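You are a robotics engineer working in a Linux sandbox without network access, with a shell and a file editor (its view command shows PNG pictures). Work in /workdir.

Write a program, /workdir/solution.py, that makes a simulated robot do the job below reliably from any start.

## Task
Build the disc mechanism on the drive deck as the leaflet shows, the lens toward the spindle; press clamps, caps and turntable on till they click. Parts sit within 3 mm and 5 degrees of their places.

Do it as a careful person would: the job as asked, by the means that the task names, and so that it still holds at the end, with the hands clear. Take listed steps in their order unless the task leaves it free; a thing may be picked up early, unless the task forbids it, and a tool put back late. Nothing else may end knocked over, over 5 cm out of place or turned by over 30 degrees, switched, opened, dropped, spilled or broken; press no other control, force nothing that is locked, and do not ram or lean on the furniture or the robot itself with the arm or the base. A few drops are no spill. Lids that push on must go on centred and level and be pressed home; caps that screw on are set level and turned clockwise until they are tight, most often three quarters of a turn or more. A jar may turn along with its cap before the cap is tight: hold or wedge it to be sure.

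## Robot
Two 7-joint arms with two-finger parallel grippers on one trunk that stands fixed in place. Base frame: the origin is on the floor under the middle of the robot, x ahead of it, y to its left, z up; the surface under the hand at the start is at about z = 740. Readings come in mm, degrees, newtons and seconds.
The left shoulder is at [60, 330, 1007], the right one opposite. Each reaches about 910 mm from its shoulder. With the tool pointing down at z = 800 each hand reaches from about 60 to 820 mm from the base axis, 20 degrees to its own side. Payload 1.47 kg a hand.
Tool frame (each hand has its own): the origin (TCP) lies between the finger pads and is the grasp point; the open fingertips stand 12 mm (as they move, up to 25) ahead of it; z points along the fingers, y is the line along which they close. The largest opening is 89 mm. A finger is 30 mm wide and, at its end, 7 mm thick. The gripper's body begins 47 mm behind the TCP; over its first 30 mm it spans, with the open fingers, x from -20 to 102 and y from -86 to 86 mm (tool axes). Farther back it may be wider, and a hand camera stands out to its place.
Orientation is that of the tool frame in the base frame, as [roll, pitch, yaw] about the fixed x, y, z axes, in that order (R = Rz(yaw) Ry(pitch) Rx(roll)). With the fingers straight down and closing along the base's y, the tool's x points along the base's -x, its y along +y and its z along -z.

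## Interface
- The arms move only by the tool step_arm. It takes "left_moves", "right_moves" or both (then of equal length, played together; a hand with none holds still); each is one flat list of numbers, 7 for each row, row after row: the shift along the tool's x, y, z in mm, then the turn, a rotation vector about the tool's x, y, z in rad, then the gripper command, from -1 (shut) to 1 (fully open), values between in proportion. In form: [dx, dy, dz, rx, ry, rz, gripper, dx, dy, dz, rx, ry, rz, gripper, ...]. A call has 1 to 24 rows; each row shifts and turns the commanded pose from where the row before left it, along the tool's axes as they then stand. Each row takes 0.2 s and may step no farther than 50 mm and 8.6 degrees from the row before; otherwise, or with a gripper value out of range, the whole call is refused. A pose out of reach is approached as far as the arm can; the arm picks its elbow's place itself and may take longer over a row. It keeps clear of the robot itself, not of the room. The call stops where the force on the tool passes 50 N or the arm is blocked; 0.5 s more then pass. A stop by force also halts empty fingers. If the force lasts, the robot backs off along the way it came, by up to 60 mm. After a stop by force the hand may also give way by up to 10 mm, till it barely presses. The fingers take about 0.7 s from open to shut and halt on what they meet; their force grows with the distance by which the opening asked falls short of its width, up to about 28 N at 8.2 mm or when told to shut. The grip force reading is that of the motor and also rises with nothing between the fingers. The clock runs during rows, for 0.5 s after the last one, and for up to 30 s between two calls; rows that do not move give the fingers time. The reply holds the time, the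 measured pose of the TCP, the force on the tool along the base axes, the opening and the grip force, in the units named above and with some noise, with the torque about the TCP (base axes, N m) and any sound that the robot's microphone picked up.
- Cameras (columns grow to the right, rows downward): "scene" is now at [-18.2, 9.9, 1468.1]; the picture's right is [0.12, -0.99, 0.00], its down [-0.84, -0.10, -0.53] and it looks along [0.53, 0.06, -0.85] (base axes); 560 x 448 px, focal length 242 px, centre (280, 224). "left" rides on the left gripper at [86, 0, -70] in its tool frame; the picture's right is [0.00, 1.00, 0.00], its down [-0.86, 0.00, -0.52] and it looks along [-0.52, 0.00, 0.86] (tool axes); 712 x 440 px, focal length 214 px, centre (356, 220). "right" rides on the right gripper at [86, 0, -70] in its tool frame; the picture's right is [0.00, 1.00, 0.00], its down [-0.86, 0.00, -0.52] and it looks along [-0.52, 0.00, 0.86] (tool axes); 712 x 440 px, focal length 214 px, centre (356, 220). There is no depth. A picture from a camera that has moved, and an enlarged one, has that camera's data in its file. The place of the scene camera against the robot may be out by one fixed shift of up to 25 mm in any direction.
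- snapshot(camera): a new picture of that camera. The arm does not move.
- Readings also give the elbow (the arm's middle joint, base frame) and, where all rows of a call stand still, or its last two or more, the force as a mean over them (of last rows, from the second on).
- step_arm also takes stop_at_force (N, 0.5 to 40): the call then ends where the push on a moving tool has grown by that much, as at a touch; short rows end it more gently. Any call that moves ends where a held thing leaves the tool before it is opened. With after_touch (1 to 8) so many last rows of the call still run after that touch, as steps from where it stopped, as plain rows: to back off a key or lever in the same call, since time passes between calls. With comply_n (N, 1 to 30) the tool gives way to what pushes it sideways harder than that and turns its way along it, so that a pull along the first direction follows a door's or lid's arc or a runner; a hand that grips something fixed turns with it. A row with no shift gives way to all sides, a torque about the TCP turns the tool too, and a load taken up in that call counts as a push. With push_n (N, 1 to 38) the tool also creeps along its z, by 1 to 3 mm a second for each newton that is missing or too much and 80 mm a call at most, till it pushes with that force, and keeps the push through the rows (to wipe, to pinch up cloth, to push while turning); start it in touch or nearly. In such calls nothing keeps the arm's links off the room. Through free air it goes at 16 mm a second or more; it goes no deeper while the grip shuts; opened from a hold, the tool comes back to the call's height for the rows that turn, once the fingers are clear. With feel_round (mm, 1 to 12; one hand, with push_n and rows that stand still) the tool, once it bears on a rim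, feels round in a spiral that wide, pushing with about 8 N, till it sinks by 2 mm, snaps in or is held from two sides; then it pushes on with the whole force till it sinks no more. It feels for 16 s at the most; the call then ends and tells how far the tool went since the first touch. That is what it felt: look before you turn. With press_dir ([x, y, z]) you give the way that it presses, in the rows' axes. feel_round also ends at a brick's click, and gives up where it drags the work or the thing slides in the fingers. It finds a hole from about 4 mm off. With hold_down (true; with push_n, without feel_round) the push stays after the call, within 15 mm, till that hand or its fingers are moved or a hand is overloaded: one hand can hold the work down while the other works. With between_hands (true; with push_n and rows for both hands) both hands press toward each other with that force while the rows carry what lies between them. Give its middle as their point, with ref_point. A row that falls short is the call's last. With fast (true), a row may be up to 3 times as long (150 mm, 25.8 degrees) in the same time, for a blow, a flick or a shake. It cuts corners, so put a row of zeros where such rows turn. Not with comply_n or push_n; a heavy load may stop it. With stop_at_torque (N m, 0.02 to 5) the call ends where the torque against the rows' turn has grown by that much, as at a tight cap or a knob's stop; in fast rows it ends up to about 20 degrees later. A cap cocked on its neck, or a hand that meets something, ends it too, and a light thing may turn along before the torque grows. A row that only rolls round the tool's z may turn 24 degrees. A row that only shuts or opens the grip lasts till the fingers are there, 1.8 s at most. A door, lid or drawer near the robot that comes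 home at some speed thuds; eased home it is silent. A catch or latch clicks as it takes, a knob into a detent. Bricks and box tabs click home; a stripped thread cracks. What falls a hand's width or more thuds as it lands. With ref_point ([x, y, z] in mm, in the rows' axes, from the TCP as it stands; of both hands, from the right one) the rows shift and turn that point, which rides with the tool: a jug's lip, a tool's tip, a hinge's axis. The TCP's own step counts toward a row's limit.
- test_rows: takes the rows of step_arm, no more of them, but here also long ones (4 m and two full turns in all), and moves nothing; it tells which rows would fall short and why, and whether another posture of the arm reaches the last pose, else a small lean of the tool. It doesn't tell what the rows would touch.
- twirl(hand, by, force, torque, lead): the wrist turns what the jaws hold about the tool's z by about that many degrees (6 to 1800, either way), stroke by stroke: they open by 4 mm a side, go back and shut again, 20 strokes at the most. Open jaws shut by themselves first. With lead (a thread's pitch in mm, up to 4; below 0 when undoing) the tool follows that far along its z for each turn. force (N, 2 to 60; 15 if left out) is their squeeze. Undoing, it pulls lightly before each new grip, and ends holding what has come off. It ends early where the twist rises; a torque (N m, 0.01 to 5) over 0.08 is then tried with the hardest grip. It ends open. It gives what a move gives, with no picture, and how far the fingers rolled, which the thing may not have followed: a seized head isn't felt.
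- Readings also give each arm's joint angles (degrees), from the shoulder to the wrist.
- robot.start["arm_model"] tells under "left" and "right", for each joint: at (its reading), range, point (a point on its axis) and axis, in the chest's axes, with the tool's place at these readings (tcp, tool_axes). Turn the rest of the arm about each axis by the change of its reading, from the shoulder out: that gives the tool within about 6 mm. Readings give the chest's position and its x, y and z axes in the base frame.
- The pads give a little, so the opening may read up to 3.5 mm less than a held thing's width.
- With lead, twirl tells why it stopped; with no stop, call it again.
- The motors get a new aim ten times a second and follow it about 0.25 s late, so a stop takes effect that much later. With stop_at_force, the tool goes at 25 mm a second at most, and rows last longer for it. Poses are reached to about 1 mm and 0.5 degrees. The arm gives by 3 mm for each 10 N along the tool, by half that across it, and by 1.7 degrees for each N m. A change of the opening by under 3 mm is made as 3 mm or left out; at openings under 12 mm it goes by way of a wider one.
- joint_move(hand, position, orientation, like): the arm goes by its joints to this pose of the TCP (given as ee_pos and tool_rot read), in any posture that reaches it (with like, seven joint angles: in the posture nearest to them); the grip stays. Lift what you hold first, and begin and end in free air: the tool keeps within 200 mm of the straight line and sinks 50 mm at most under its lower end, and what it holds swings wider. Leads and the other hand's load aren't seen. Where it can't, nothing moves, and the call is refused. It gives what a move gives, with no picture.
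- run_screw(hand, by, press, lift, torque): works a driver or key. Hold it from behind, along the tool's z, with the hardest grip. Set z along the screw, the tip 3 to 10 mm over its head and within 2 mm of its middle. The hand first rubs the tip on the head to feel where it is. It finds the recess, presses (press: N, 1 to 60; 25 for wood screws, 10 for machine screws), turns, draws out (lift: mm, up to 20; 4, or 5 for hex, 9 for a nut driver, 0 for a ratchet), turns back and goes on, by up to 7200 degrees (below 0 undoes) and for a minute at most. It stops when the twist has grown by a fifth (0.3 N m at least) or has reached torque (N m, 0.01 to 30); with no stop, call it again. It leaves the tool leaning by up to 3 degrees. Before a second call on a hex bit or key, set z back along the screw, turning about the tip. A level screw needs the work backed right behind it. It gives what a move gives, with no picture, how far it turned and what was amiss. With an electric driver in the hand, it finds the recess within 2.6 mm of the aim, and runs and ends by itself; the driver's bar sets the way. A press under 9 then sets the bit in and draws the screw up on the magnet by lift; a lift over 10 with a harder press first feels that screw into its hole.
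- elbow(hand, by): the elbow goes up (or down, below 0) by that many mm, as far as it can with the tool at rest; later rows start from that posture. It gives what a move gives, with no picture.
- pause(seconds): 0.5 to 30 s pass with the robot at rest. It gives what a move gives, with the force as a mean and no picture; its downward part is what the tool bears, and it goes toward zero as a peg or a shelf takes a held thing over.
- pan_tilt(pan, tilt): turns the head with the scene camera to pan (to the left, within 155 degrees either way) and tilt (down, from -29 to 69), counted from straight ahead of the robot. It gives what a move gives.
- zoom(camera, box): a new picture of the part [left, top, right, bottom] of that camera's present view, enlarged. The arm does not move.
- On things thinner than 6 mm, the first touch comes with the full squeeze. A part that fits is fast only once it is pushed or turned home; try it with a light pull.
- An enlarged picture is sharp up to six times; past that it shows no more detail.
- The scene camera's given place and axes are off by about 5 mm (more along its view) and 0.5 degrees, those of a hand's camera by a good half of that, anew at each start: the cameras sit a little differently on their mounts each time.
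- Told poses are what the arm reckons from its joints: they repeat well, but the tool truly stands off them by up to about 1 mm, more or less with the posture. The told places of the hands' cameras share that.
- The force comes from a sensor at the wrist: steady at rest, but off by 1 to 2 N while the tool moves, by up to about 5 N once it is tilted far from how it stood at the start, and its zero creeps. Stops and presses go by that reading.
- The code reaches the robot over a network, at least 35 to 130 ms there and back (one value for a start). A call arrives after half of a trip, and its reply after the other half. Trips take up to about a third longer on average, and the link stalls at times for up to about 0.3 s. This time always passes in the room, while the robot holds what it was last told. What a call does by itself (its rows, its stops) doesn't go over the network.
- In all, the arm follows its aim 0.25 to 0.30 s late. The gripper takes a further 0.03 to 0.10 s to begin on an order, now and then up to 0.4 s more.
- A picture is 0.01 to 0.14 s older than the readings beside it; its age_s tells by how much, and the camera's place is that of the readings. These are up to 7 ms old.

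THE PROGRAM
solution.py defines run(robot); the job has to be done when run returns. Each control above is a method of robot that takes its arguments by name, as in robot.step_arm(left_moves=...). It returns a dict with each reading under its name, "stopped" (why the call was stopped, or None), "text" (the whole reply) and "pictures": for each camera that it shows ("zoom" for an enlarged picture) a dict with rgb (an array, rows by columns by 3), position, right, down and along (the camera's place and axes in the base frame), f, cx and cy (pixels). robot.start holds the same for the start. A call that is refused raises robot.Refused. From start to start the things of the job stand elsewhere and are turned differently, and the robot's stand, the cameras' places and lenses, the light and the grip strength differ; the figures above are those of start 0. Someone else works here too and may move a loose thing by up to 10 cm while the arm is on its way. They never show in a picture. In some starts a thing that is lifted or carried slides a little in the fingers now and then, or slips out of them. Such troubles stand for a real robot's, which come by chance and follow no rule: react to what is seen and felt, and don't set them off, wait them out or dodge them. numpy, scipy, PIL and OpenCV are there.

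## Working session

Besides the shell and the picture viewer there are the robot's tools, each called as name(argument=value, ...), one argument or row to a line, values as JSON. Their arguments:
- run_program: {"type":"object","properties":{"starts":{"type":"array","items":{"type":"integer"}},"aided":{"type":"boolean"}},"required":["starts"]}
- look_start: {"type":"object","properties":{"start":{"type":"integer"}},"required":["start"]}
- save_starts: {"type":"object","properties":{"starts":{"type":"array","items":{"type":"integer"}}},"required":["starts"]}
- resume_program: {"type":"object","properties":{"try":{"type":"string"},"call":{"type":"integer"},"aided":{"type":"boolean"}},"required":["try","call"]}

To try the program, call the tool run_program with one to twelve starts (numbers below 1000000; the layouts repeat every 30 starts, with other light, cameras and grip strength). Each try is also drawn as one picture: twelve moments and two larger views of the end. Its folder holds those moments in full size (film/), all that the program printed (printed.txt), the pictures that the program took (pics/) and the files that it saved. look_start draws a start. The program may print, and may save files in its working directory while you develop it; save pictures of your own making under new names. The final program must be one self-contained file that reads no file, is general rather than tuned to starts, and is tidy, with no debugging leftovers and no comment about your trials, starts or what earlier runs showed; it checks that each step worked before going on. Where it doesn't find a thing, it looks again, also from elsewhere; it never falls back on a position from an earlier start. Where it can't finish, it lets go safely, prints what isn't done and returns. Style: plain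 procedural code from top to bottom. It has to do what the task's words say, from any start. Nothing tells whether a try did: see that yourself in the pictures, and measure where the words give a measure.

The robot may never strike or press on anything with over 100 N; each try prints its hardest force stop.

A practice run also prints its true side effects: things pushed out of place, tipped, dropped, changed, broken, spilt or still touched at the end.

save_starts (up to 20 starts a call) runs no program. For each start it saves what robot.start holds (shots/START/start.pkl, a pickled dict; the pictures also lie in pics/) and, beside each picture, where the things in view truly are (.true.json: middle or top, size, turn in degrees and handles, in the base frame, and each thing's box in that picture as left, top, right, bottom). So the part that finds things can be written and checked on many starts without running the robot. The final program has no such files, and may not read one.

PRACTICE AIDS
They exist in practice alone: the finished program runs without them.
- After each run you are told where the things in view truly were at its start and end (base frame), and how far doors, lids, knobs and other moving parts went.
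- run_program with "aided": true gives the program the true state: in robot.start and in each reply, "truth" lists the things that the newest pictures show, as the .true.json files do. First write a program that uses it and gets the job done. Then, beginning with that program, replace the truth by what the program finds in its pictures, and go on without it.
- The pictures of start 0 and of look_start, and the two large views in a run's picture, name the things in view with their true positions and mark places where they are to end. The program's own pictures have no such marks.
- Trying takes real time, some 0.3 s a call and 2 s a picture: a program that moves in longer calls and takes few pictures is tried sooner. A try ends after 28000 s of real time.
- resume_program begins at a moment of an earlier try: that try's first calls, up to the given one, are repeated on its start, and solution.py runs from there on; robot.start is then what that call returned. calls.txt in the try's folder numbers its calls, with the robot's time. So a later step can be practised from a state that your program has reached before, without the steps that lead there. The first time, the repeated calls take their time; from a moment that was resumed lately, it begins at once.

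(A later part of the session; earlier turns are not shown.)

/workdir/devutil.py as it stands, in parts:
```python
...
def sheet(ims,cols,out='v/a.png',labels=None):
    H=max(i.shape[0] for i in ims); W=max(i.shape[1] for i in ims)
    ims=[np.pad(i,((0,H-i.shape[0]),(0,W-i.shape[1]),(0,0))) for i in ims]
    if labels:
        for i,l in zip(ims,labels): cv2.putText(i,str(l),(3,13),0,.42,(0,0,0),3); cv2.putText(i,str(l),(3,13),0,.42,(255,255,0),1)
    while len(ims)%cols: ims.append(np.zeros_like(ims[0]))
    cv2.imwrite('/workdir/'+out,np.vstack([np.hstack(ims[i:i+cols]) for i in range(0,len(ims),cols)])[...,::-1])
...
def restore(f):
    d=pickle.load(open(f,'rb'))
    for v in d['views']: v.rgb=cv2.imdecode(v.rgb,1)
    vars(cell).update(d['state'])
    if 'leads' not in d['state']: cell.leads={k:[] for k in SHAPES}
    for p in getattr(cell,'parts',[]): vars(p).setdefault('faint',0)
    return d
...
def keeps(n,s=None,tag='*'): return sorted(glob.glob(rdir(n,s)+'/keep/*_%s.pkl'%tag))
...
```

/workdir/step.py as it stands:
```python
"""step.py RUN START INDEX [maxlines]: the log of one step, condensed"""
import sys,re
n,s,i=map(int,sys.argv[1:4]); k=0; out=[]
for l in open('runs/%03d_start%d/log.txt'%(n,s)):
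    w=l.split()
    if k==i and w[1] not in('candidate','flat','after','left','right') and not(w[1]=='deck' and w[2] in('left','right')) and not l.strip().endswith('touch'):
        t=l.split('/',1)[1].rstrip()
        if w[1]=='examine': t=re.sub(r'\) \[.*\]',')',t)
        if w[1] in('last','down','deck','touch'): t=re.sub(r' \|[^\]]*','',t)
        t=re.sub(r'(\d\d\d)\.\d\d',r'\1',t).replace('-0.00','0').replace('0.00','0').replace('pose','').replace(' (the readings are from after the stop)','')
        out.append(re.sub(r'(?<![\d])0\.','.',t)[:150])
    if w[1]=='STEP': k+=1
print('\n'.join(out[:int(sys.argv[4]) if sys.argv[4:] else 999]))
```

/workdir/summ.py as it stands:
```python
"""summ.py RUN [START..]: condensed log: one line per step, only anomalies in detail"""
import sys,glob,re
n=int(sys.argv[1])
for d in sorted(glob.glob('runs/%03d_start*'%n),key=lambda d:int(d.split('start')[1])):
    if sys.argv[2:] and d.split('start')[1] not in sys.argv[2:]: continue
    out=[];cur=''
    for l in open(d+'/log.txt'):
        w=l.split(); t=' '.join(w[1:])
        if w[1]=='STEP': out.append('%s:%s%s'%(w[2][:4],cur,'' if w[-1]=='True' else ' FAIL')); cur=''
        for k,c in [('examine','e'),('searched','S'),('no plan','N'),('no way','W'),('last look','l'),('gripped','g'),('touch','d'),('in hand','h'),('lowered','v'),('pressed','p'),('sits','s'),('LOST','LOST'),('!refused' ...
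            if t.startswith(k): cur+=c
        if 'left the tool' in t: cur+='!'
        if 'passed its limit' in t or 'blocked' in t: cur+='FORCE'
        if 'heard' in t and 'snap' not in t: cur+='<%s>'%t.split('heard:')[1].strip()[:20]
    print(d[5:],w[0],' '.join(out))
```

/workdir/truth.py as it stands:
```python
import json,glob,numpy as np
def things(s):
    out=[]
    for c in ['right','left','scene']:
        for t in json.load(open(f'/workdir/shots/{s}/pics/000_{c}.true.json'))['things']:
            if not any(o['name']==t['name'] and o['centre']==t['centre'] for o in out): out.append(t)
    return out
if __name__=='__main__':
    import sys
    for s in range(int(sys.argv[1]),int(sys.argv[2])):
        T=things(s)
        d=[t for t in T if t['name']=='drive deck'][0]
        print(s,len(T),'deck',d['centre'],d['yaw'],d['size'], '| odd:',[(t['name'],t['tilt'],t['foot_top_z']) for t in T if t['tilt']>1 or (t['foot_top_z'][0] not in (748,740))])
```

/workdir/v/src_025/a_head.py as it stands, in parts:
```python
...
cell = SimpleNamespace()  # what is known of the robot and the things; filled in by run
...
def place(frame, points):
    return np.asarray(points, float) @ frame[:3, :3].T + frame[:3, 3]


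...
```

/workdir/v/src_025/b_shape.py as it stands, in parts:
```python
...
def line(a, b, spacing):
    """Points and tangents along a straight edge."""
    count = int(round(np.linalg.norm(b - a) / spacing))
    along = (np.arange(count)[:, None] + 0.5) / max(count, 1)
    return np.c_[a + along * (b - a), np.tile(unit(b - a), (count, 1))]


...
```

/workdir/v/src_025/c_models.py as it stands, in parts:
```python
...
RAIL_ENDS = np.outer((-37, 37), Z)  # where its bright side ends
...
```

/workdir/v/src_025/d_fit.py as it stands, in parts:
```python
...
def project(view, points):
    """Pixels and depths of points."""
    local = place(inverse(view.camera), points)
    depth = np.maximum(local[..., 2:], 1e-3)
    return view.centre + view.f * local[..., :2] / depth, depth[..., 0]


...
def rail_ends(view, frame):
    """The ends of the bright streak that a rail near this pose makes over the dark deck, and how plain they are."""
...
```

run_program(
  starts=[63,30,34,36,37,38,41,42,46,49],
)

```text
start 63: the program ran to its end; ended at 921 s after 752 calls; force stops 0; side effects: none; picture: runs/025_start63/film.png
truly, at the start (base frame, mm): drive deck middle [490.0, 187.0, 777.0], turned 5.0 degrees; silver spindle motor middle [483.0, -6.0, 760.0], turned -140.0 degrees; gold gear motor middle [558.0, 31.0, 759.0], turned 17.0 degrees; gold gear motor middle [382.0, -197.0, 755.0], turned -37.0 degrees; large cream gear middle [288.0, 554.0, 747.0], turned -53.0 degrees; white gear middle [468.0, 447.0, 755.0], turned -165.0 degrees; orange gear middle [346.0, 453.0, 755.0], turned -165.0 degrees; small blue gear middle [400.0, 481.0, 755.0], turned 80.0 degrees; steel guide rail middle [540.0, -239.0, 750.0], turned -18.0 degrees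; steel guide rail middle [600.0, 1.0, 750.0], turned 98.0 degrees; laser pickup middle [459.0, 41.0, 757.0], turned -76.0 degrees; red gear cap middle [413.0, 424.0, 754.0], turned 161.0 degrees; red gear cap middle [281.0, 281.0, 746.0], turned 141.0 degrees; green rail clamp middle [427.0, -128.0, 752.0], turned 176.0 degrees; green rail clamp middle [406.0, 2.0, 752.0], turned 20.0 degrees; black turntable middle [391.0, 374.0, 755.0], turned 41.0 degrees
truly, at the end (base frame, mm): drive deck middle [490.0, 187.0, 777.0], turned 5.0 degrees; silver spindle motor middle [493.0, 177.0, 780.0], turned -91.0 degrees; gold gear motor middle [406.0, 134.0, 779.0], turned 53.0 degrees; gold gear motor middle [573.0, 232.0, 779.0], turned 17.0 degrees; large cream gear middle [417.0, 187.0, 791.0], turned -123.0 degrees; white gear middle [548.0, 230.0, 791.0], turned 170.0 degrees; orange gear middle [425.0, 143.0, 791.0], turned -176.0 degrees; small blue gear middle [450.0, 214.0, 791.0], turned 84.0 degrees; steel guide rail middle [553.0, 202.0, 780.0], turned 5.0 degrees; steel guide rail middle [556.0, 162.0, 780.0], turned -175.0 degrees; laser pickup middle [554.0, 182.0, 783.0], turned 5.0 degrees; red gear cap middle [418.0, 187.0, 805.0], turned 123.0 degrees; red gear cap middle [548.0, 230.0, 805.0], turned -170.0 degrees; green rail clamp middle [588.0, 185.0, 789.0], turned 5.0 degrees; green rail clamp middle [521.0, 179.0, 789.0], turned 5.0 degrees; black turntable middle [493.0, 177.0, 791.0], turned 31.0 degrees
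The mechanism is built.

start 30: the program ran to its end; ended at 1069 s after 850 calls; force stops 0; side effects: none; picture: runs/025_start30/film.png
truly, at the start (base frame, mm): drive deck middle [452.0, -7.0, 777.0], turned -176.0 degrees; silver spindle motor middle [332.0, -168.0, 760.0], turned 139.0 degrees; gold gear motor middle [425.0, -299.0, 759.0], turned -1.0 degrees; gold gear motor middle [495.0, -317.0, 759.0], turned -176.0 degrees; large cream gear middle [499.0, 245.0, 755.0], turned -89.0 degrees; white gear middle [354.0, 262.0, 755.0], turned -66.0 degrees; orange gear middle [502.0, 432.0, 755.0], turned 30.0 degrees; small blue gear middle [508.0, 321.0, 755.0], turned -22.0 degrees; steel guide rail middle [461.0, -164.0, 750.0], turned 29.0 degrees; steel guide rail middle [595.0, -158.0, 750.0], turned -55.0 degrees; laser pickup middle [320.0, -266.0, 757.0], turned -180.0 degrees; red gear cap middle [420.0, 493.0, 746.0], turned 26.0 degrees; red gear cap middle [436.0, 237.0, 754.0], turned 11.0 degrees; green rail clamp middle [514.0, -233.0, 752.0], turned 129.0 degrees; green rail clamp middle [491.0, -281.0, 752.0], turned 117.0 degrees; black turntable middle [290.0, 327.0, 752.0], turned 64.0 degrees
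truly, at the end (base frame, mm): drive deck middle [453.0, -8.0, 777.0], turned -176.0 degrees; silver spindle motor middle [450.0, 2.0, 780.0], turned 117.0 degrees; gold gear motor middle [537.0, 44.0, 779.0], turned 33.0 degrees; gold gear motor middle [369.0, -52.0, 779.0], turned -157.0 degrees; large cream gear middle [525.0, -9.0, 791.0], turned -114.0 degrees; white gear middle [394.0, -50.0, 791.0], turned -63.0 degrees; orange gear middle [518.0, 35.0, 791.0], turned 36.0 degrees; small blue gear middle [493.0, -36.0, 791.0], turned 12.0 degrees; steel guide rail middle [389.0, -22.0, 780.0], turned -176.0 degrees; steel guide rail middle [386.0, 17.0, 780.0], turned 4.0 degrees; laser pickup middle [388.0, -2.0, 783.0], turned -176.0 degrees; red gear cap middle [393.0, -50.0, 805.0], turned -59.0 degrees; red gear cap middle [525.0, -9.0, 805.0], turned -18.0 degrees; green rail clamp middle [354.0, -5.0, 789.0], turned 4.0 degrees; green rail clamp middle [422.0, 0.0, 789.0], turned 4.0 degrees; black turntable middle [450.0, 2.0, 791.0], turned -141.0 degrees
The mechanism is built.

start 34: the program ran to its end; ended at 945 s after 773 calls; force stops 0; side effects: none; picture: runs/025_start34/film.png
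truly, at the start (base frame, mm): drive deck middle [482.0, 95.0, 777.0], turned -3.0 degrees; silver spindle motor middle [422.0, -274.0, 760.0], turned 3.0 degrees; gold gear motor middle [363.0, -299.0, 759.0], turned -176.0 degrees; gold gear motor middle [533.0, -303.0, 759.0], turned -171.0 degrees; large cream gear middle [486.0, 241.0, 755.0], turned 152.0 degrees; white gear middle [389.0, 349.0, 755.0], turned -77.0 degrees; orange gear middle [391.0, 422.0, 755.0], turned 113.0 degrees; small blue gear middle [472.0, 419.0, 755.0], turned -77.0 degrees; steel guide rail middle [497.0, -35.0, 750.0], turned -161.0 degrees; steel guide rail middle [562.0, -40.0, 750.0], turned 162.0 degrees; laser pickup middle [419.0, -37.0, 757.0], turned -145.0 degrees; red gear cap middle [517.0, 434.0, 754.0], turned 2.0 degrees; red gear cap middle [312.0, 371.0, 754.0], turned 49.0 degrees; green rail clamp middle [430.0, -186.0, 752.0], turned -168.0 degrees; green rail clamp middle [475.0, -283.0, 752.0], turned 24.0 degrees; black turntable middle [318.0, 332.0, 755.0], turned 106.0 degrees
truly, at the end (base frame, mm): drive deck middle [482.0, 95.0, 777.0], turned -3.0 degrees; silver spindle motor middle [484.0, 84.0, 780.0], turned -4.0 degrees; gold gear motor middle [393.0, 53.0, 779.0], turned -119.0 degrees; gold gear motor middle [571.0, 129.0, 779.0], turned 158.0 degrees; large cream gear middle [411.0, 105.0, 791.0], turned 133.0 degrees; white gear middle [546.0, 130.0, 791.0], turned -123.0 degrees; orange gear middle [412.0, 60.0, 791.0], turned 110.0 degrees; small blue gear middle [446.0, 127.0, 791.0], turned -64.0 degrees; steel guide rail middle [545.0, 62.0, 780.0], turned 177.0 degrees; steel guide rail middle [546.0, 102.0, 780.0], turned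 177.0 degrees; laser pickup middle [547.0, 82.0, 783.0], turned -3.0 degrees; red gear cap middle [546.0, 130.0, 805.0], turned -32.0 degrees; red gear cap middle [411.0, 105.0, 805.0], turned 0.0 degrees; green rail clamp middle [512.0, 83.0, 789.0], turned 177.0 degrees; green rail clamp middle [580.0, 80.0, 789.0], turned -2.0 degrees; black turntable middle [484.0, 84.0, 791.0], turned 89.0 degrees
The mechanism is built.

start 36: the program ran to its end; ended at 847 s after 706 calls; force stops 0; side effects: none; picture: runs/025_start36/film.png
truly, at the start (base frame, mm): drive deck middle [476.0, 24.0, 777.0], turned -3.0 degrees; silver spindle motor middle [340.0, -153.0, 760.0], turned 37.0 degrees; gold gear motor middle [291.0, -262.0, 759.0], turned 48.0 degrees; gold gear motor middle [320.0, -12.0, 759.0], turned 79.0 degrees; large cream gear middle [465.0, 426.0, 755.0], turned 179.0 degrees; white gear middle [300.0, 359.0, 755.0], turned -36.0 degrees; orange gear middle [493.0, 245.0, 755.0], turned -138.0 degrees; small blue gear middle [315.0, 434.0, 755.0], turned -134.0 degrees; steel guide rail middle [473.0, -194.0, 750.0], turned 92.0 degrees; steel guide rail middle [535.0, -280.0, 750.0], turned 34.0 degrees; laser pickup middle [421.0, -301.0, 757.0], turned 173.0 degrees; red gear cap middle [338.0, 478.0, 746.0], turned 84.0 degrees; red gear cap middle [333.0, 247.0, 754.0], turned 12.0 degrees; green rail clamp middle [271.0, -133.0, 752.0], turned -175.0 degrees; green rail clamp middle [407.0, -233.0, 752.0], turned -174.0 degrees; black turntable middle [274.0, -30.0, 755.0], turned 72.0 degrees
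truly, at the end (base frame, mm): drive deck middle [477.0, 24.0, 777.0], turned -3.0 degrees; silver spindle motor middle [478.0, 13.0, 780.0], turned 96.0 degrees; gold gear motor middle [387.0, -16.0, 779.0], turned 121.0 degrees; gold gear motor middle [565.0, 57.0, 779.0], turned 108.0 degrees; large cream gear middle [405.0, 35.0, 791.0], turned 130.0 degrees; white gear middle [541.0, 58.0, 791.0], turned -69.0 degrees; orange gear middle [406.0, -10.0, 791.0], turned -111.0 degrees; small blue gear middle [440.0, 57.0, 791.0], turned -122.0 degrees; steel guide rail middle [539.0, -10.0, 780.0], turned 177.0 degrees; steel guide rail middle [541.0, 30.0, 780.0], turned 177.0 degrees; laser pickup middle [540.0, 10.0, 783.0], turned -4.0 degrees; red gear cap middle [541.0, 58.0, 805.0], turned 22.0 degrees; red gear cap middle [405.0, 35.0, 805.0], turned -22.0 degrees; green rail clamp middle [506.0, 12.0, 789.0], turned -4.0 degrees; green rail clamp middle [574.0, 8.0, 789.0], turned 176.0 degrees; black turntable middle [478.0, 13.0, 791.0], turned 114.0 degrees
The mechanism is built.

start 37: the program ran to its end; ended at 874 s after 740 calls; force stops 0; side effects: none; picture: runs/025_start37/film.png
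truly, at the start (base frame, mm): drive deck middle [526.0, 37.0, 777.0], turned 96.0 degrees; silver spindle motor middle [390.0, -243.0, 760.0], turned 45.0 degrees; gold gear motor middle [508.0, -320.0, 759.0], turned -170.0 degrees; gold gear motor middle [471.0, -169.0, 759.0], turned -163.0 degrees; large cream gear middle [392.0, 436.0, 753.0], turned -31.0 degrees; white gear middle [503.0, 268.0, 755.0], turned 90.0 degrees; orange gear middle [396.0, 300.0, 755.0], turned -51.0 degrees; small blue gear middle [321.0, 110.0, 752.0], turned -21.0 degrees; steel guide rail middle [381.0, -81.0, 750.0], turned 121.0 degrees; steel guide rail middle [644.0, -285.0, 750.0], turned 96.0 degrees; laser pickup middle [422.0, -340.0, 756.0], turned -71.0 degrees; red gear cap middle [560.0, 368.0, 754.0], turned -123.0 degrees; red gear cap middle [447.0, 273.0, 754.0], turned -180.0 degrees; green rail clamp middle [561.0, -242.0, 752.0], turned -39.0 degrees; green rail clamp middle [364.0, -137.0, 752.0], turned -28.0 degrees; black turntable middle [322.0, 351.0, 755.0], turned 167.0 degrees
truly, at the end (base frame, mm): drive deck middle [526.0, 37.0, 777.0], turned 96.0 degrees; silver spindle motor middle [536.0, 40.0, 780.0], turned 126.0 degrees; gold gear motor middle [480.0, 119.0, 779.0], turned -104.0 degrees; gold gear motor middle [580.0, -46.0, 779.0], turned -173.0 degrees; large cream gear middle [527.0, -36.0, 791.0], turned -115.0 degrees; white gear middle [482.0, 95.0, 791.0], turned 37.0 degrees; orange gear middle [571.0, -27.0, 791.0], turned -121.0 degrees; small blue gear middle [499.0, -4.0, 791.0], turned 62.0 degrees; steel guide rail middle [510.0, 99.0, 780.0], turned 96.0 degrees; steel guide rail middle [549.0, 103.0, 780.0],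 turned 96.0 degrees; laser pickup middle [530.0, 101.0, 783.0], turned 96.0 degrees; red gear cap middle [527.0, -36.0, 805.0], turned -162.0 degrees; red gear cap middle [482.0, 94.0, 805.0], turned 174.0 degrees; green rail clamp middle [526.0, 135.0, 789.0], turned -84.0 degrees; green rail clamp middle [533.0, 68.0, 789.0], turned 96.0 degrees; black turntable middle [536.0, 40.0, 791.0], turned 114.0 degrees
The mechanism is built.

start 38: the program ran to its end; ended at 1082 s after 851 calls; force stops 0; side effects: none; picture: runs/025_start38/film.png
truly, at the start (base frame, mm): drive deck middle [436.0, 138.0, 777.0], turned 85.0 degrees; silver spindle motor middle [289.0, -298.0, 760.0], turned 7.0 degrees; gold gear motor middle [256.0, 59.0, 755.0], turned 48.0 degrees; gold gear motor middle [264.0, -253.0, 759.0], turned 164.0 degrees; large cream gear middle [365.0, 392.0, 755.0], turned 83.0 degrees; white gear middle [466.0, 410.0, 755.0], turned 59.0 degrees; orange gear middle [337.0, 336.0, 755.0], turned 84.0 degrees; small blue gear middle [504.0, 333.0, 755.0], turned 69.0 degrees; steel guide rail middle [330.0, -150.0, 750.0], turned 9.0 degrees; steel guide rail middle [520.0, -312.0, 750.0], turned -68.0 degrees; laser pickup middle [422.0, -286.0, 757.0], turned -38.0 degrees; red gear cap middle [247.0, 235.0, 746.0], turned -52.0 degrees; red gear cap middle [539.0, 413.0, 754.0], turned -142.0 degrees; green rail clamp middle [265.0, -104.0, 752.0], turned -5.0 degrees; green rail clamp middle [332.0, -18.0, 752.0], turned 95.0 degrees; black turntable middle [295.0, 444.0, 755.0], turned -55.0 degrees
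truly, at the end (base frame, mm): drive deck middle [437.0, 137.0, 777.0], turned 85.0 degrees; silver spindle motor middle [447.0, 139.0, 780.0], turned -13.0 degrees; gold gear motor middle [406.0, 227.0, 779.0], turned -140.0 degrees; gold gear motor middle [474.0, 46.0, 779.0], turned 173.0 degrees; large cream gear middle [424.0, 66.0, 791.0], turned 34.0 degrees; white gear middle [404.0, 202.0, 791.0], turned 39.0 degrees; orange gear middle [469.0, 66.0, 791.0], turned 5.0 degrees; small blue gear middle [403.0, 102.0, 791.0], turned 18.0 degrees; steel guide rail middle [472.0, 199.0, 780.0], turned -95.0 degrees; steel guide rail middle [432.0, 202.0, 780.0], turned -95.0 degrees; laser pickup middle [452.0, 200.0, 783.0], turned 85.0 degrees; red gear cap middle [404.0, 202.0, 805.0], turned 131.0 degrees; red gear cap middle [424.0, 66.0, 805.0], turned 168.0 degrees; green rail clamp middle [449.0, 167.0, 789.0], turned -94.0 degrees; green rail clamp middle [455.0, 234.0, 789.0], turned 86.0 degrees; black turntable middle [447.0, 139.0, 791.0], turned -144.0 degrees
The mechanism is built.

start 41: the program ran to its end; ended at 866 s after 718 calls; force stops 0; side effects: none; picture: runs/025_start41/film.png
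truly, at the start (base frame, mm): drive deck middle [623.0, -13.0, 777.0], turned -26.0 degrees; silver spindle motor middle [589.0, -278.0, 760.0], turned -51.0 degrees; gold gear motor middle [465.0, -164.0, 759.0], turned -121.0 degrees; gold gear motor middle [446.0, -422.0, 759.0], turned 36.0 degrees; large cream gear middle [488.0, 333.0, 752.0], turned 175.0 degrees; white gear middle [675.0, 279.0, 755.0], turned 73.0 degrees; orange gear middle [500.0, 206.0, 755.0], turned -48.0 degrees; small blue gear middle [543.0, 276.0, 755.0], turned 135.0 degrees; steel guide rail middle [494.0, -183.0, 750.0], turned 88.0 degrees; steel guide rail middle [665.0, -331.0, 750.0], turned -123.0 degrees; laser pickup middle [445.0, -292.0, 757.0], turned -141.0 degrees; red gear cap middle [598.0, 228.0, 754.0], turned -78.0 degrees; red gear cap middle [588.0, 377.0, 746.0], turned -42.0 degrees; green rail clamp middle [636.0, -169.0, 752.0], turned -162.0 degrees; green rail clamp middle [576.0, -417.0, 752.0], turned -73.0 degrees; black turntable middle [442.0, 205.0, 752.0], turned 36.0 degrees
truly, at the end (base frame, mm): drive deck middle [624.0, -13.0, 777.0], turned -26.0 degrees; silver spindle motor middle [621.0, -23.0, 780.0], turned -139.0 degrees; gold gear motor middle [525.0, -16.0, 779.0], turned -102.0 degrees; gold gear motor middle [719.0, -16.0, 779.0], turned 41.0 degrees; large cream gear middle [561.0, 24.0, 791.0], turned 134.0 degrees; white gear middle [696.0, -6.0, 791.0], turned 47.0 degrees; orange gear middle [546.0, -17.0, 791.0], turned -42.0 degrees; small blue gear middle [603.0, 31.0, 791.0], turned 140.0 degrees; steel guide rail middle [668.0, -68.0, 780.0], turned 154.0 degrees; steel guide rail middle [686.0, -32.0, 780.0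], turned -26.0 degrees; laser pickup middle [677.0, -50.0, 783.0], turned -26.0 degrees; red gear cap middle [562.0, 24.0, 805.0], turned -91.0 degrees; red gear cap middle [696.0, -6.0, 805.0], turned -68.0 degrees; green rail clamp middle [646.0, -35.0, 789.0], turned 154.0 degrees; green rail clamp middle [708.0, -65.0, 789.0], turned 154.0 degrees; black turntable middle [621.0, -23.0, 791.0], turned -67.0 degrees
The mechanism is built.

start 42: the program ran to its end; ended at 896 s after 736 calls; force stops 0; side effects: none; picture: runs/025_start42/film.png
truly, at the start (base frame, mm): drive deck middle [403.0, 24.0, 777.0], turned 108.0 degrees; silver spindle motor middle [512.0, -331.0, 760.0], turned -152.0 degrees; gold gear motor middle [354.0, -272.0, 759.0], turned 139.0 degrees; gold gear motor middle [356.0, -200.0, 759.0], turned 95.0 degrees; large cream gear middle [403.0, 232.0, 755.0], turned -130.0 degrees; white gear middle [493.0, 333.0, 755.0], turned -155.0 degrees; orange gear middle [257.0, 312.0, 755.0], turned 154.0 degrees; small blue gear middle [345.0, 395.0, 755.0], turned 154.0 degrees; steel guide rail middle [427.0, -256.0, 750.0], turned 158.0 degrees; steel guide rail middle [559.0, -192.0, 757.0], turned -168.0 degrees; laser pickup middle [452.0, -316.0, 757.0], turned 17.0 degrees; red gear cap middle [265.0, 221.0, 754.0], turned -166.0 degrees; red gear cap middle [397.0, 458.0, 746.0], turned -77.0 degrees; green rail clamp middle [306.0, -191.0, 752.0], turned -157.0 degrees; green rail clamp middle [326.0, -333.0, 752.0], turned 52.0 degrees; black turntable middle [364.0, 340.0, 755.0], turned -117.0 degrees
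truly, at the end (base frame, mm): drive deck middle [403.0, 24.0, 777.0], turned 108.0 degrees; silver spindle motor middle [413.0, 29.0, 780.0], turned -37.0 degrees; gold gear motor middle [340.0, 95.0, 779.0], turned 97.0 degrees; gold gear motor middle [474.0, -45.0, 779.0], turned 116.0 degrees; large cream gear middle [420.0, -46.0, 791.0], turned -155.0 degrees; white gear middle [348.0, 71.0, 791.0], turned 116.0 degrees; orange gear middle [461.0, -29.0, 791.0], turned -97.0 degrees; small blue gear middle [386.0, -21.0, 791.0], turned 98.0 degrees; steel guide rail middle [411.0, 95.0, 780.0], turned 108.0 degrees; steel guide rail middle [374.0, 82.0, 780.0], turned -72.0 degrees; laser pickup middle [393.0, 89.0, 783.0], turned 108.0 degrees; red gear cap middle [420.0, -46.0, 805.0], turned 147.0 degrees; red gear cap middle [348.0, 71.0, 805.0], turned -135.0 degrees; green rail clamp middle [382.0, 121.0, 789.0], turned -71.0 degrees; green rail clamp middle [403.0, 56.0, 789.0], turned -72.0 degrees; black turntable middle [413.0, 29.0, 791.0], turned -174.0 degrees
The mechanism is built.

start 46: the program ran to its end; ended at 911 s after 750 calls; force stops 0; side effects: none; picture: runs/025_start46/film.png
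truly, at the start (base frame, mm): drive deck middle [424.0, -32.0, 777.0], turned -156.0 degrees; silver spindle motor middle [379.0, -399.0, 760.0], turned -57.0 degrees; gold gear motor middle [426.0, -263.0, 759.0], turned -178.0 degrees; gold gear motor middle [515.0, -257.0, 759.0], turned 102.0 degrees; large cream gear middle [528.0, 255.0, 755.0], turned -153.0 degrees; white gear middle [284.0, 261.0, 755.0], turned -4.0 degrees; orange gear middle [419.0, 395.0, 747.0], turned -19.0 degrees; small blue gear middle [343.0, 346.0, 747.0], turned 24.0 degrees; steel guide rail middle [535.0, -450.0, 742.0], turned -134.0 degrees; steel guide rail middle [660.0, -256.0, 750.0], turned 124.0 degrees; laser pickup middle [594.0, -361.0, 757.0], turned 85.0 degrees; red gear cap middle [342.0, 114.0, 754.0], turned 112.0 degrees; red gear cap middle [338.0, 301.0, 754.0], turned 178.0 degrees; green rail clamp middle [554.0, -151.0, 752.0], turned -79.0 degrees; green rail clamp middle [441.0, -422.0, 752.0], turned 83.0 degrees; black turntable middle [424.0, 144.0, 755.0], turned 162.0 degrees
truly, at the end (base frame, mm): drive deck middle [424.0, -32.0, 777.0], turned -156.0 degrees; silver spindle motor middle [418.0, -23.0, 780.0], turned -18.0 degrees; gold gear motor middle [486.0, 45.0, 779.0], turned -94.0 degrees; gold gear motor middle [361.0, -102.0, 779.0], turned 79.0 degrees; large cream gear middle [493.0, -9.0, 791.0], turned -173.0 degrees; white gear middle [383.0, -92.0, 791.0], turned -40.0 degrees; orange gear middle [471.0, 30.0, 791.0], turned 5.0 degrees; small blue gear middle [471.0, -44.0, 791.0], turned -88.0 degrees; steel guide rail middle [354.0, -31.0, 780.0], turned -156.0 degrees; steel guide rail middle [370.0, -67.0, 780.0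], turned 24.0 degrees; laser pickup middle [364.0, -49.0, 783.0], turned -156.0 degrees; red gear cap middle [493.0, -9.0, 805.0], turned 122.0 degrees; red gear cap middle [383.0, -92.0, 805.0], turned 127.0 degrees; green rail clamp middle [393.0, -35.0, 789.0], turned -155.0 degrees; green rail clamp middle [331.0, -63.0, 789.0], turned 24.0 degrees; black turntable middle [418.0, -23.0, 791.0], turned -159.0 degrees
The mechanism is built.

start 49: the program ran to its end; ended at 956 s after 794 calls; force stops 0; side effects: none; picture: runs/025_start49/film.png
truly, at the start (base frame, mm): drive deck middle [463.0, -85.0, 777.0], turned 83.0 degrees; silver spindle motor middle [483.0, -336.0, 760.0], turned 153.0 degrees; gold gear motor middle [359.0, -418.0, 759.0], turned 178.0 degrees; gold gear motor middle [463.0, -246.0, 759.0], turned 36.0 degrees; large cream gear middle [367.0, 144.0, 755.0], turned -151.0 degrees; white gear middle [583.0, 251.0, 755.0], turned 61.0 degrees; orange gear middle [423.0, 341.0, 747.0], turned -116.0 degrees; small blue gear middle [575.0, 87.0, 755.0], turned -164.0 degrees; steel guide rail middle [511.0, -441.0, 750.0], turned 131.0 degrees; steel guide rail middle [609.0, -362.0, 750.0], turned -11.0 degrees; laser pickup middle [385.0, -477.0, 757.0], turned -43.0 degrees; red gear cap middle [369.0, 239.0, 754.0], turned -121.0 degrees; red gear cap middle [567.0, 317.0, 746.0], turned -36.0 degrees; green rail clamp middle [399.0, -302.0, 752.0], turned -140.0 degrees; green rail clamp middle [351.0, -365.0, 752.0], turned -4.0 degrees; black turntable middle [435.0, 74.0, 755.0], turned 87.0 degrees
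truly, at the end (base frame, mm): drive deck middle [464.0, -85.0, 777.0], turned 83.0 degrees; silver spindle motor middle [474.0, -84.0, 780.0], turned -113.0 degrees; gold gear motor middle [438.0, 5.0, 779.0], turned -85.0 degrees; gold gear motor middle [497.0, -178.0, 779.0], turned 30.0 degrees; large cream gear middle [448.0, -156.0, 791.0], turned 172.0 degrees; white gear middle [434.0, -19.0, 791.0], turned -7.0 degrees; orange gear middle [492.0, -158.0, 791.0], turned 166.0 degrees; small blue gear middle [428.0, -119.0, 791.0], turned 174.0 degrees; steel guide rail middle [462.0, -21.0, 780.0], turned 83.0 degrees; steel guide rail middle [502.0, -26.0, 780.0], turned 83.0 degrees; laser pickup middle [482.0, -23.0, 783.0], turned 83.0 degrees; red gear cap middle [448.0, -156.0, 805.0], turned -161.0 degrees; red gear cap middle [434.0, -19.0, 805.0], turned -73.0 degrees; green rail clamp middle [486.0, 10.0, 789.0], turned -97.0 degrees; green rail clamp middle [478.0, -57.0, 789.0], turned -97.0 degrees; black turntable middle [474.0, -84.0, 791.0], turned 125.0 degrees
The mechanism is built.
```

```bash
cd /workdir
python3 summ.py 25 | sed 's/\b[a-z]*:elghvs\b/./g; s/\b[a-z]*:elghvp*\b/./g; s/R//g; s/clam:elgdelghvp/./g; s/rail:e*lgv/./g'; ls runs/025_start34; for s in 34; do python3 step.py 25 $s 7 40 | cut -c1-200; tail -3 runs/025_start$s/log.txt; done
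```

```text
025_start30 1731/c848/k125 . . . rail:elghvhvelghvhvelghv . . . . . . . . . . turn:elghvhdelghvpp
025_start34 1528/c771/k111 gear:eelghvs . . . . . clam:elgdelgdelghvp . . . whit:elgeeSelghvs . . . .
025_start36 1403/c704/k104 . . . . . . . . . . . . . . .
025_start37 1440/c738/k108 . . . . . . . . . . . . . . turn:elg!WLOSTeeSelghvpp
025_start38 1683/c849/k118 . . . . . clam:eelgdelghvp clam:eelgdelghvp . . . . . . cap:eeleeSelgdeelgdelghvpp turn:elg!WLOSTeeSelghvpp
025_start41 1385/c717/k105 . . . . . . . . . . . . . . .
025_start42 1496/c734/k107 . . . . . . . . . . whit:elg!WLOSTeelghvs . . . turn:eelghvpp
025_start46 1496/c748/k106 . . . . . . . pick:elg!WLOSTelghv!LOSTe . . . . . . .
025_start49 1562/c792/k113 . . . . rail:eelghv clam:elgdelgdelghvp . . . . . . . . turn:elghvhdelghvpp
025_start63 1443/c750/k108 . . . . . . . . . . whit:eeSelghvs . . cap:elgdelghvpp .
calls.txt
film
film.png
keep
log.txt
pics
printed.txt
solution.py
c412/k58 examine pickup 8.32 .57 .96 ([417 -37.55 748] z[.07 .04 1.00] h-144.8) 0
c412/k58 plan right 4.86 42 True ([420 -36.09 785] z[-.07 -.04 -1.00] h35.2)
c416/k58 last look .74 [.27 .17 0]
c418/k59 down [-.05 .22 .26] [-.30 .20 .80]
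c420/k59 gripped 30 27.30 [-.30 0 .40] [-.05 -.28 -.04 | -.18 .05 -.10]
c426/k59 in hand [.71 .71] [1.06 .08 .01 | -.01 3.05 0]
c428/k60 deck .71 [-.10 -.02 -.10]
c433/k61 lowered [1.05 .58 .32 | -.18 .12 -.25] [-.80 .10 3.10]
c438/k61 deck .69 [-.24 -.05 -.35]
c438/k62 sits [.86 .83 .42] [.67 .58 .53 | -.48 -.83 -.20]
c438/k63 STEP pickup True
1523/c767/k110 STEP turntable True
1528/c771/k110 deck 0.66 [-0.00 0.45 0.06 | 0.01 0.23 0.07]
1528/c771/k111 sits [0.85 0.83 0.73] [0.53 0.63 0.37 | -0.12 0.03 -0.05]
```

```bash
cd /workdir && for a in "30 3" "30 14" "49 14" "34 10" "46 7"; do echo "== $a"; python3 step.py 25 $a 40 | grep -v 'pressing\| deck ' | cut -c1-170; done
```

```text
== 30 3
c201/k31 examine rail 4.55 .53 1.00 ([460 -164 748] z[.88 .47 .05] h27.6) 0
c201/k31 plan right 13.17 12.50 True ([460 -164 772] z[0 0 -1.00] h29.1)
c206/k31 last look .90 [.20 .15 0]
c208/k32 down [-.13 .11 .58] [0 .50 .30]
c210/k32 bearing 5.00 [.07 -.28 -2.06 | .09 .05 .11]
c211/k32 gripped 4.10 25.40 [-2.80 -.70 5.60] [.27 -.09 .18 | -.05 .09 -.41]
c217/k32 in hand [1 1] [-2.18 0 0 | 0 -6.45 .31]
c224/k34 lowered [.18 .22 3.13 | -.27 .02 -.20] [-.30 .10 -.10]
c227/k34 in hand [1 1] [-1.95 -.01 -.22 | .01 -19.97 .91]
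c234/k36 lowered [1.48 -.30 -.68 | -.25 -.15 -.01] [8.90 .60 4.60]
c239/k37 rail .45 [.50 .75] 10.38 -7.30
c248/k38 examine rail 5.36 .59 1.00 ([396 -21.10 776] z[.98 .09 .19] h6.0) 1200
c248/k38 plan left 9.05 12.50 True ([394 -21.21 795] z[.19 .02 -.98] h5.4)
c253/k38 last look .55 [.10 -.26 0]
c257/k39 down [.06 -.02 .04] [.20 -.20 -.20]
c258/k39 gripped 4.10 25.40 [.30 -.10 -.50] [.16 -.02 .04 | .01 -.12 -.41]
c264/k39 in hand [1 1] [-1.93 0 0 | 0 -5.39 .08]
c269/k41 lowered [0 .11 2.37 | .35 .02 .28] [.20 -.10 .50]
c272/k41 in hand [1 1] [-3.32 0 -.31 | 0 -13.26 .20]
c279/k43 lowered [1.30 .47 -1.42 | -.02 .18 -.08] [5.40 .50 2.80]
c284/k44 rail .45 [0 .75] 4.10 4.29
c290/k45 examine rail 5.81 .54 1.00 ([395 -20.86 776] z[.97 .08 .21] h7.2) 1200
c290/k45 plan left 10.83 12.50 True ([389 -21.43 794] z[.21 .02 -.98] h-175.0)
c294/k45 last look .60 [.35 .13 0]
c299/k46 down [.06 -.31 1.08] [-.20 -.30 .60]
c303/k46 bearing 6.90 [.67 .16 -3.13 | .01 -.10 0]
c304/k46 gripped 3.60 25.40 [-.90 -.30 5.60] [.16 -.91 .58 | -.19 -.07 -.12]
c310/k46 in hand [1 1] [-2.50 0 0 | 0 -4.86 .07]
c317/k48 lowered [-.35 .44 1.57 | .01 .35 .46] [.10 -.30 -.30]
c322/k49 rail .65 [0 0] -.10 -.20
c322/k49 STEP rail True
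== 30 14
c746/k115 examine turntable 9.84 .64 .91 ([292 327 745] z[-.39 0 .92] h-.1) 0
c746/k115 plan right 12.04 26 True ([279 327 775] z[.15 .24 -.96] h138.2)
c751/k115 last look .88 [-.19 -.23 0]
c756/k116 down [-.71 -.64 .81] [-.30 .20 .40]
c758/k116 gripped 14.80 27.60 [-.40 0 .10] [-.81 -.74 .71 | 0 -.03 -.10]
c763/k116 in hand [.69 .69] [-.35 -.20 -.20 | 0 .34 0]
c770/k118 lowered [.72 1.38 9.20 | .06 -.07 -.18] [-.80 .10 .80]
c771/k118   !call 771 step_arm None the right tool went since the first touch: [4.6, .1, .5]
c772/k118 felt [5.92 .28 9.60 | -.32 .16 -.14]
c775/k118 in hand [.49 .55] [-.72 -.19 -2.47 | 0 -12.24 0]
c777/k120 set down ([430 127 779] z[0 -.50 -.87] h-90.0) [57.43 59.67 0 56.80 -15.62 89.49 151]
c781/k120 touch [-.18 .08 1.56] [-.10 0 .70]
c793/k121 examine turntable 10.61 .64 .87 ([430 123 748] z[0 0 1.00] h.0) 0
c793/k121 plan left 3.92 26 True ([430 123 776] z[0 0 -1.00] h-30.0)
c797/k121 last look .86 [-.18 .32 0]
c802/k122 down [-.11 .30 .40] [-.40 -.80 -.60]
c804/k122 gripped 14.80 27.80 [-.30 -.60 -.20] [-.21 .40 .30 | -.22 .01 .10]
c810/k122 in hand [.76 .76] [-.26 .24 .08 | .01 -.93 0]
c817/k124 lowered [.09 -.37 1.40 | -.31 -.30 .17] [-.40 -.60 .30]
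c824/k124 pressed 18 813 [-2.60 2.80 17.40] False
c842/k124   !call 842 step_arm None heard: snap
== 49 14
c686/k103 examine turntable 10.90 .54 .91 ([434 73.60 748] z[0 0 1.00] h.0) 0
c686/k103 plan left 4.00 26 True ([434 73.55 776] z[0 0 -1.00] h-30.0)
c690/k103 last look .86 [-.30 -.06 0]
c695/k104 down [-.43 -.29 -.30] [-.20 .40 0]
c697/k104 gripped 14.40 28.30 [-.20 .40 -.10] [-.43 -.69 0 | .14 .04 .10]
c703/k104 in hand [.80 .80] [.01 -.02 -.11 | 0 -.95 0]
c710/k106 lowered [.17 -1.27 9.13 | -.06 -.04 .10] [.30 .30 .20]
c711/k106   !call 711 step_arm None the left tool went since the first touch: [.4, .5, -.2]
c712/k106 felt [-.53 -.47 8.83 | -.33 -.28 .11]
c715/k106 in hand [.80 .80] [.04 .16 -.01 | 0 -.59 0]
c721/k108 set down ([591 -130 776] z[0 0 -1.00] h-45.0) [40.95 62.27 0 52.50 0 65.23 -4.06]
c725/k108 touch [.62 -.34 -.13] [-.30 .50 .10]
c737/k109 examine turntable 11.23 .61 .96 ([591 -130 748] z[0 0 1.00] h-.0) 0
c737/k109 plan right 4.01 26 True ([591 -131 776] z[0 0 -1.00] h15.0)
c741/k109 last look .85 [-.06 -.17 0]
c743/k110 down [.28 -.09 .30] [-.30 -.10 -.10]
c745/k110 gripped 14.40 27.70 [-.40 -.20 -.20] [.28 -.09 .40 | -.22 .04 .30]
c751/k110 in hand [.74 .74] [-.02 -.09 -.19 | 0 -1.44 0]
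c758/k112 lowered [.21 .03 1.30 | -.15 .11 .03] [-1.00 -.50 3.80]
c765/k112 pressed 18 813 [-2.80 -1.90 18.80] False
c786/k112   !call 786 step_arm None heard: snap
== 34 10
c517/k79 examine white gear 6.26 .42 .95 ([388 348 747] z[0 .01 1.00] h.0) 0
c517/k79 plan left 3.99 25 True ([388 348 778] z[0 0 -1.00] h.0)
c521/k79 last look .86 [-.20 .45 .01]
c526/k80 down [-.73 -.26 .03] [.10 -.10 .40]
c528/k80 gripped 0 22.80 [-.20 .10 .10] [-.63 -.26 .03 | .10 0 .10]
c536/k81 examine white gear -1.06 .03 .42 ([375 365 748] z[.02 -.02 1.00] h.0) 0
c536/k81 examine white gear .85 .25 .77 ([394 292 767] z[-.96 .12 -.25] h29.9) 1200
c541/k82 searched white gear ([397 286 748] z[0 0 1.00] h.0)
c549/k83 examine white gear 5.68 .66 .85 ([397 286 747] z[.01 0 1.00] h-.0) 0
c549/k83 plan right 4.44 25 True ([397 286 778] z[0 0 -1.00] h60.0)
c553/k83 last look .88 [-.04 .13 0]
c558/k84 down [-.34 0 -.35] [-.40 .30 .60]
c560/k84 gripped 12.90 27.40 [-.50 .30 .30] [-.24 .10 -.05 | -.05 -.09 0]
c566/k84 in hand [.57 .57] [.57 -.03 .15 | 0 1.88 0]
c573/k86 lowered [0 .29 -.39 | -.28 -.48 -.15] [.40 0 2.90]
c578/k87 sits [.70 .47 .47] [-.17 -.17 .15 | -.42 .15 0]
c578/k88 STEP white gear True
== 46 7
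c389/k56 examine pickup 7.03 .56 .92 ([593 -360 747] z[0 -.05 1.00] h84.9) 0
c389/k56 plan right 4.64 42 True ([593 -360 785] z[0 0 -1.00] h-95.1)
c393/k56 last look .89 [-.02 .10 0]
c398/k57 down [-.24 -.21 -.47] [.40 -.30 -.10]
c400/k57 gripped 30.10 25.50 [.60 -.20 .40] [-.34 -.21 -.37 | -.09 .11 .15]
c402/k57   !call 402 step_arm stopped in row 2 (right hand): the held thing left the tool
c402/k57 no way to the seat
c402/k57 LOST ([593 -361 862] z[.01 0 -1.00] h-94.9)
c408/k58 examine pickup 7.14 .58 .73 ([593 -361 747] z[.01 .06 1.00] h85.0) 0
c408/k58 plan right 7.17 42 True ([593 -359 785] z[-.01 -.06 -1.00] h85.0)
c412/k58 last look .74 [.17 .18 .01]
c417/k59 down [.01 -.44 .29] [.40 -.40 -.30]
c419/k59 gripped 30.10 26.80 [.30 -.30 .30] [.01 -.34 .29 | .03 .15 -.05]
c425/k59 in hand [.59 .61] [1.91 .25 -.44 | -.01 5.55 .01]
c430/k61 lowered [-.04 .19 3.69 | .03 .13 -.17] [.50 -.60 .70]
c431/k61   !call 431 step_arm stopped in row 5 (right hand): the held thing left the tool the right tool went since the first touch: [.1, -1.3, 3.0]
c432/k61 felt [.26 -.91 6.19 | -.19 .14 1.11]
c434/k61 LOST ([360 -50.50 829] z[.09 .04 -1.00] h-154.8)
c443/k62 examine pickup 8.36 .56 .93 ([362 -47.75 773] z[.02 0 1.00] h-155.8) 1200
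c443/k62 STEP pickup True
```

```bash
cd /workdir && export OMP_NUM_THREADS=1 OPENBLAS_NUM_THREADS=1 && grep -h 'c70[0-9]/\|c71[0-9]/' runs/025_start49/log.txt | cut -c1-200; cat > t25.py <<'EOF'
from devutil import *
ims=[];lab=[]
for n in map(int,sys.argv[1:]):
  for dd in sorted(glob.glob('runs/%03d_start*'%n)):
    s=int(dd.split('start')[1])
    for f in keeps(n,s,'held'):
        d=restore(f)
        if d['kind']!='rail': continue
        v=d['views'][0]; pred=v.tool@cell.arms[v.hand].grip
        im=np.clip(v.rgb*1.3,0,255).astype('u1').copy()
        ends,plain=rail_ends(v,pred)
        for P,c,o in ((place(pred,RAIL_ENDS),(0,255,0),-1),(ends,(255,0,0),1)):
            for p in project(v,P)[0].astype(int).tolist(): cv2.line(im,(p[0]+o*12,p[1]),(p[0]+o*40,p[1]),c,1)
        c=int(project(v,pred[:3,3])[0][0]); ims.append(im[:,c-60:c+60]); lab.append('%d/%s %.2f'%(s,f[-12:-9],plain))
sheet(ims,12,labels=lab)
EOF
python3 t25.py 24 25
```

```text
1344/c703/k104 in hand [0.80 0.80] [0.01 -0.02 -0.11 | 0.00 -0.95 0.00]
1346/c705/k105 deck 0.79 [-0.34 -0.34 0.12 | -0.01 0.14 0.02]
1353/c710/k106   !call 710 step_arm stopped in row 4 (left hand): touch 
1353/c710/k106 lowered [0.17 -1.27 9.13 | -0.06 -0.04 0.10] [0.30 0.30 0.20]
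1415/c711/k106   !call 711 step_arm None the left tool went since the first touch: [0.4, 0.5, -0.2]
1418/c712/k106 felt [-0.53 -0.47 8.83 | -0.33 -0.28 0.11]
1423/c715/k106 in hand [0.80 0.80] [0.04 0.16 -0.01 | 0.00 -0.59 0.00]
1425/c717/k107 deck 0.79 [-0.05 0.13 0.16 | -0.01 0.14 -0.02]
```

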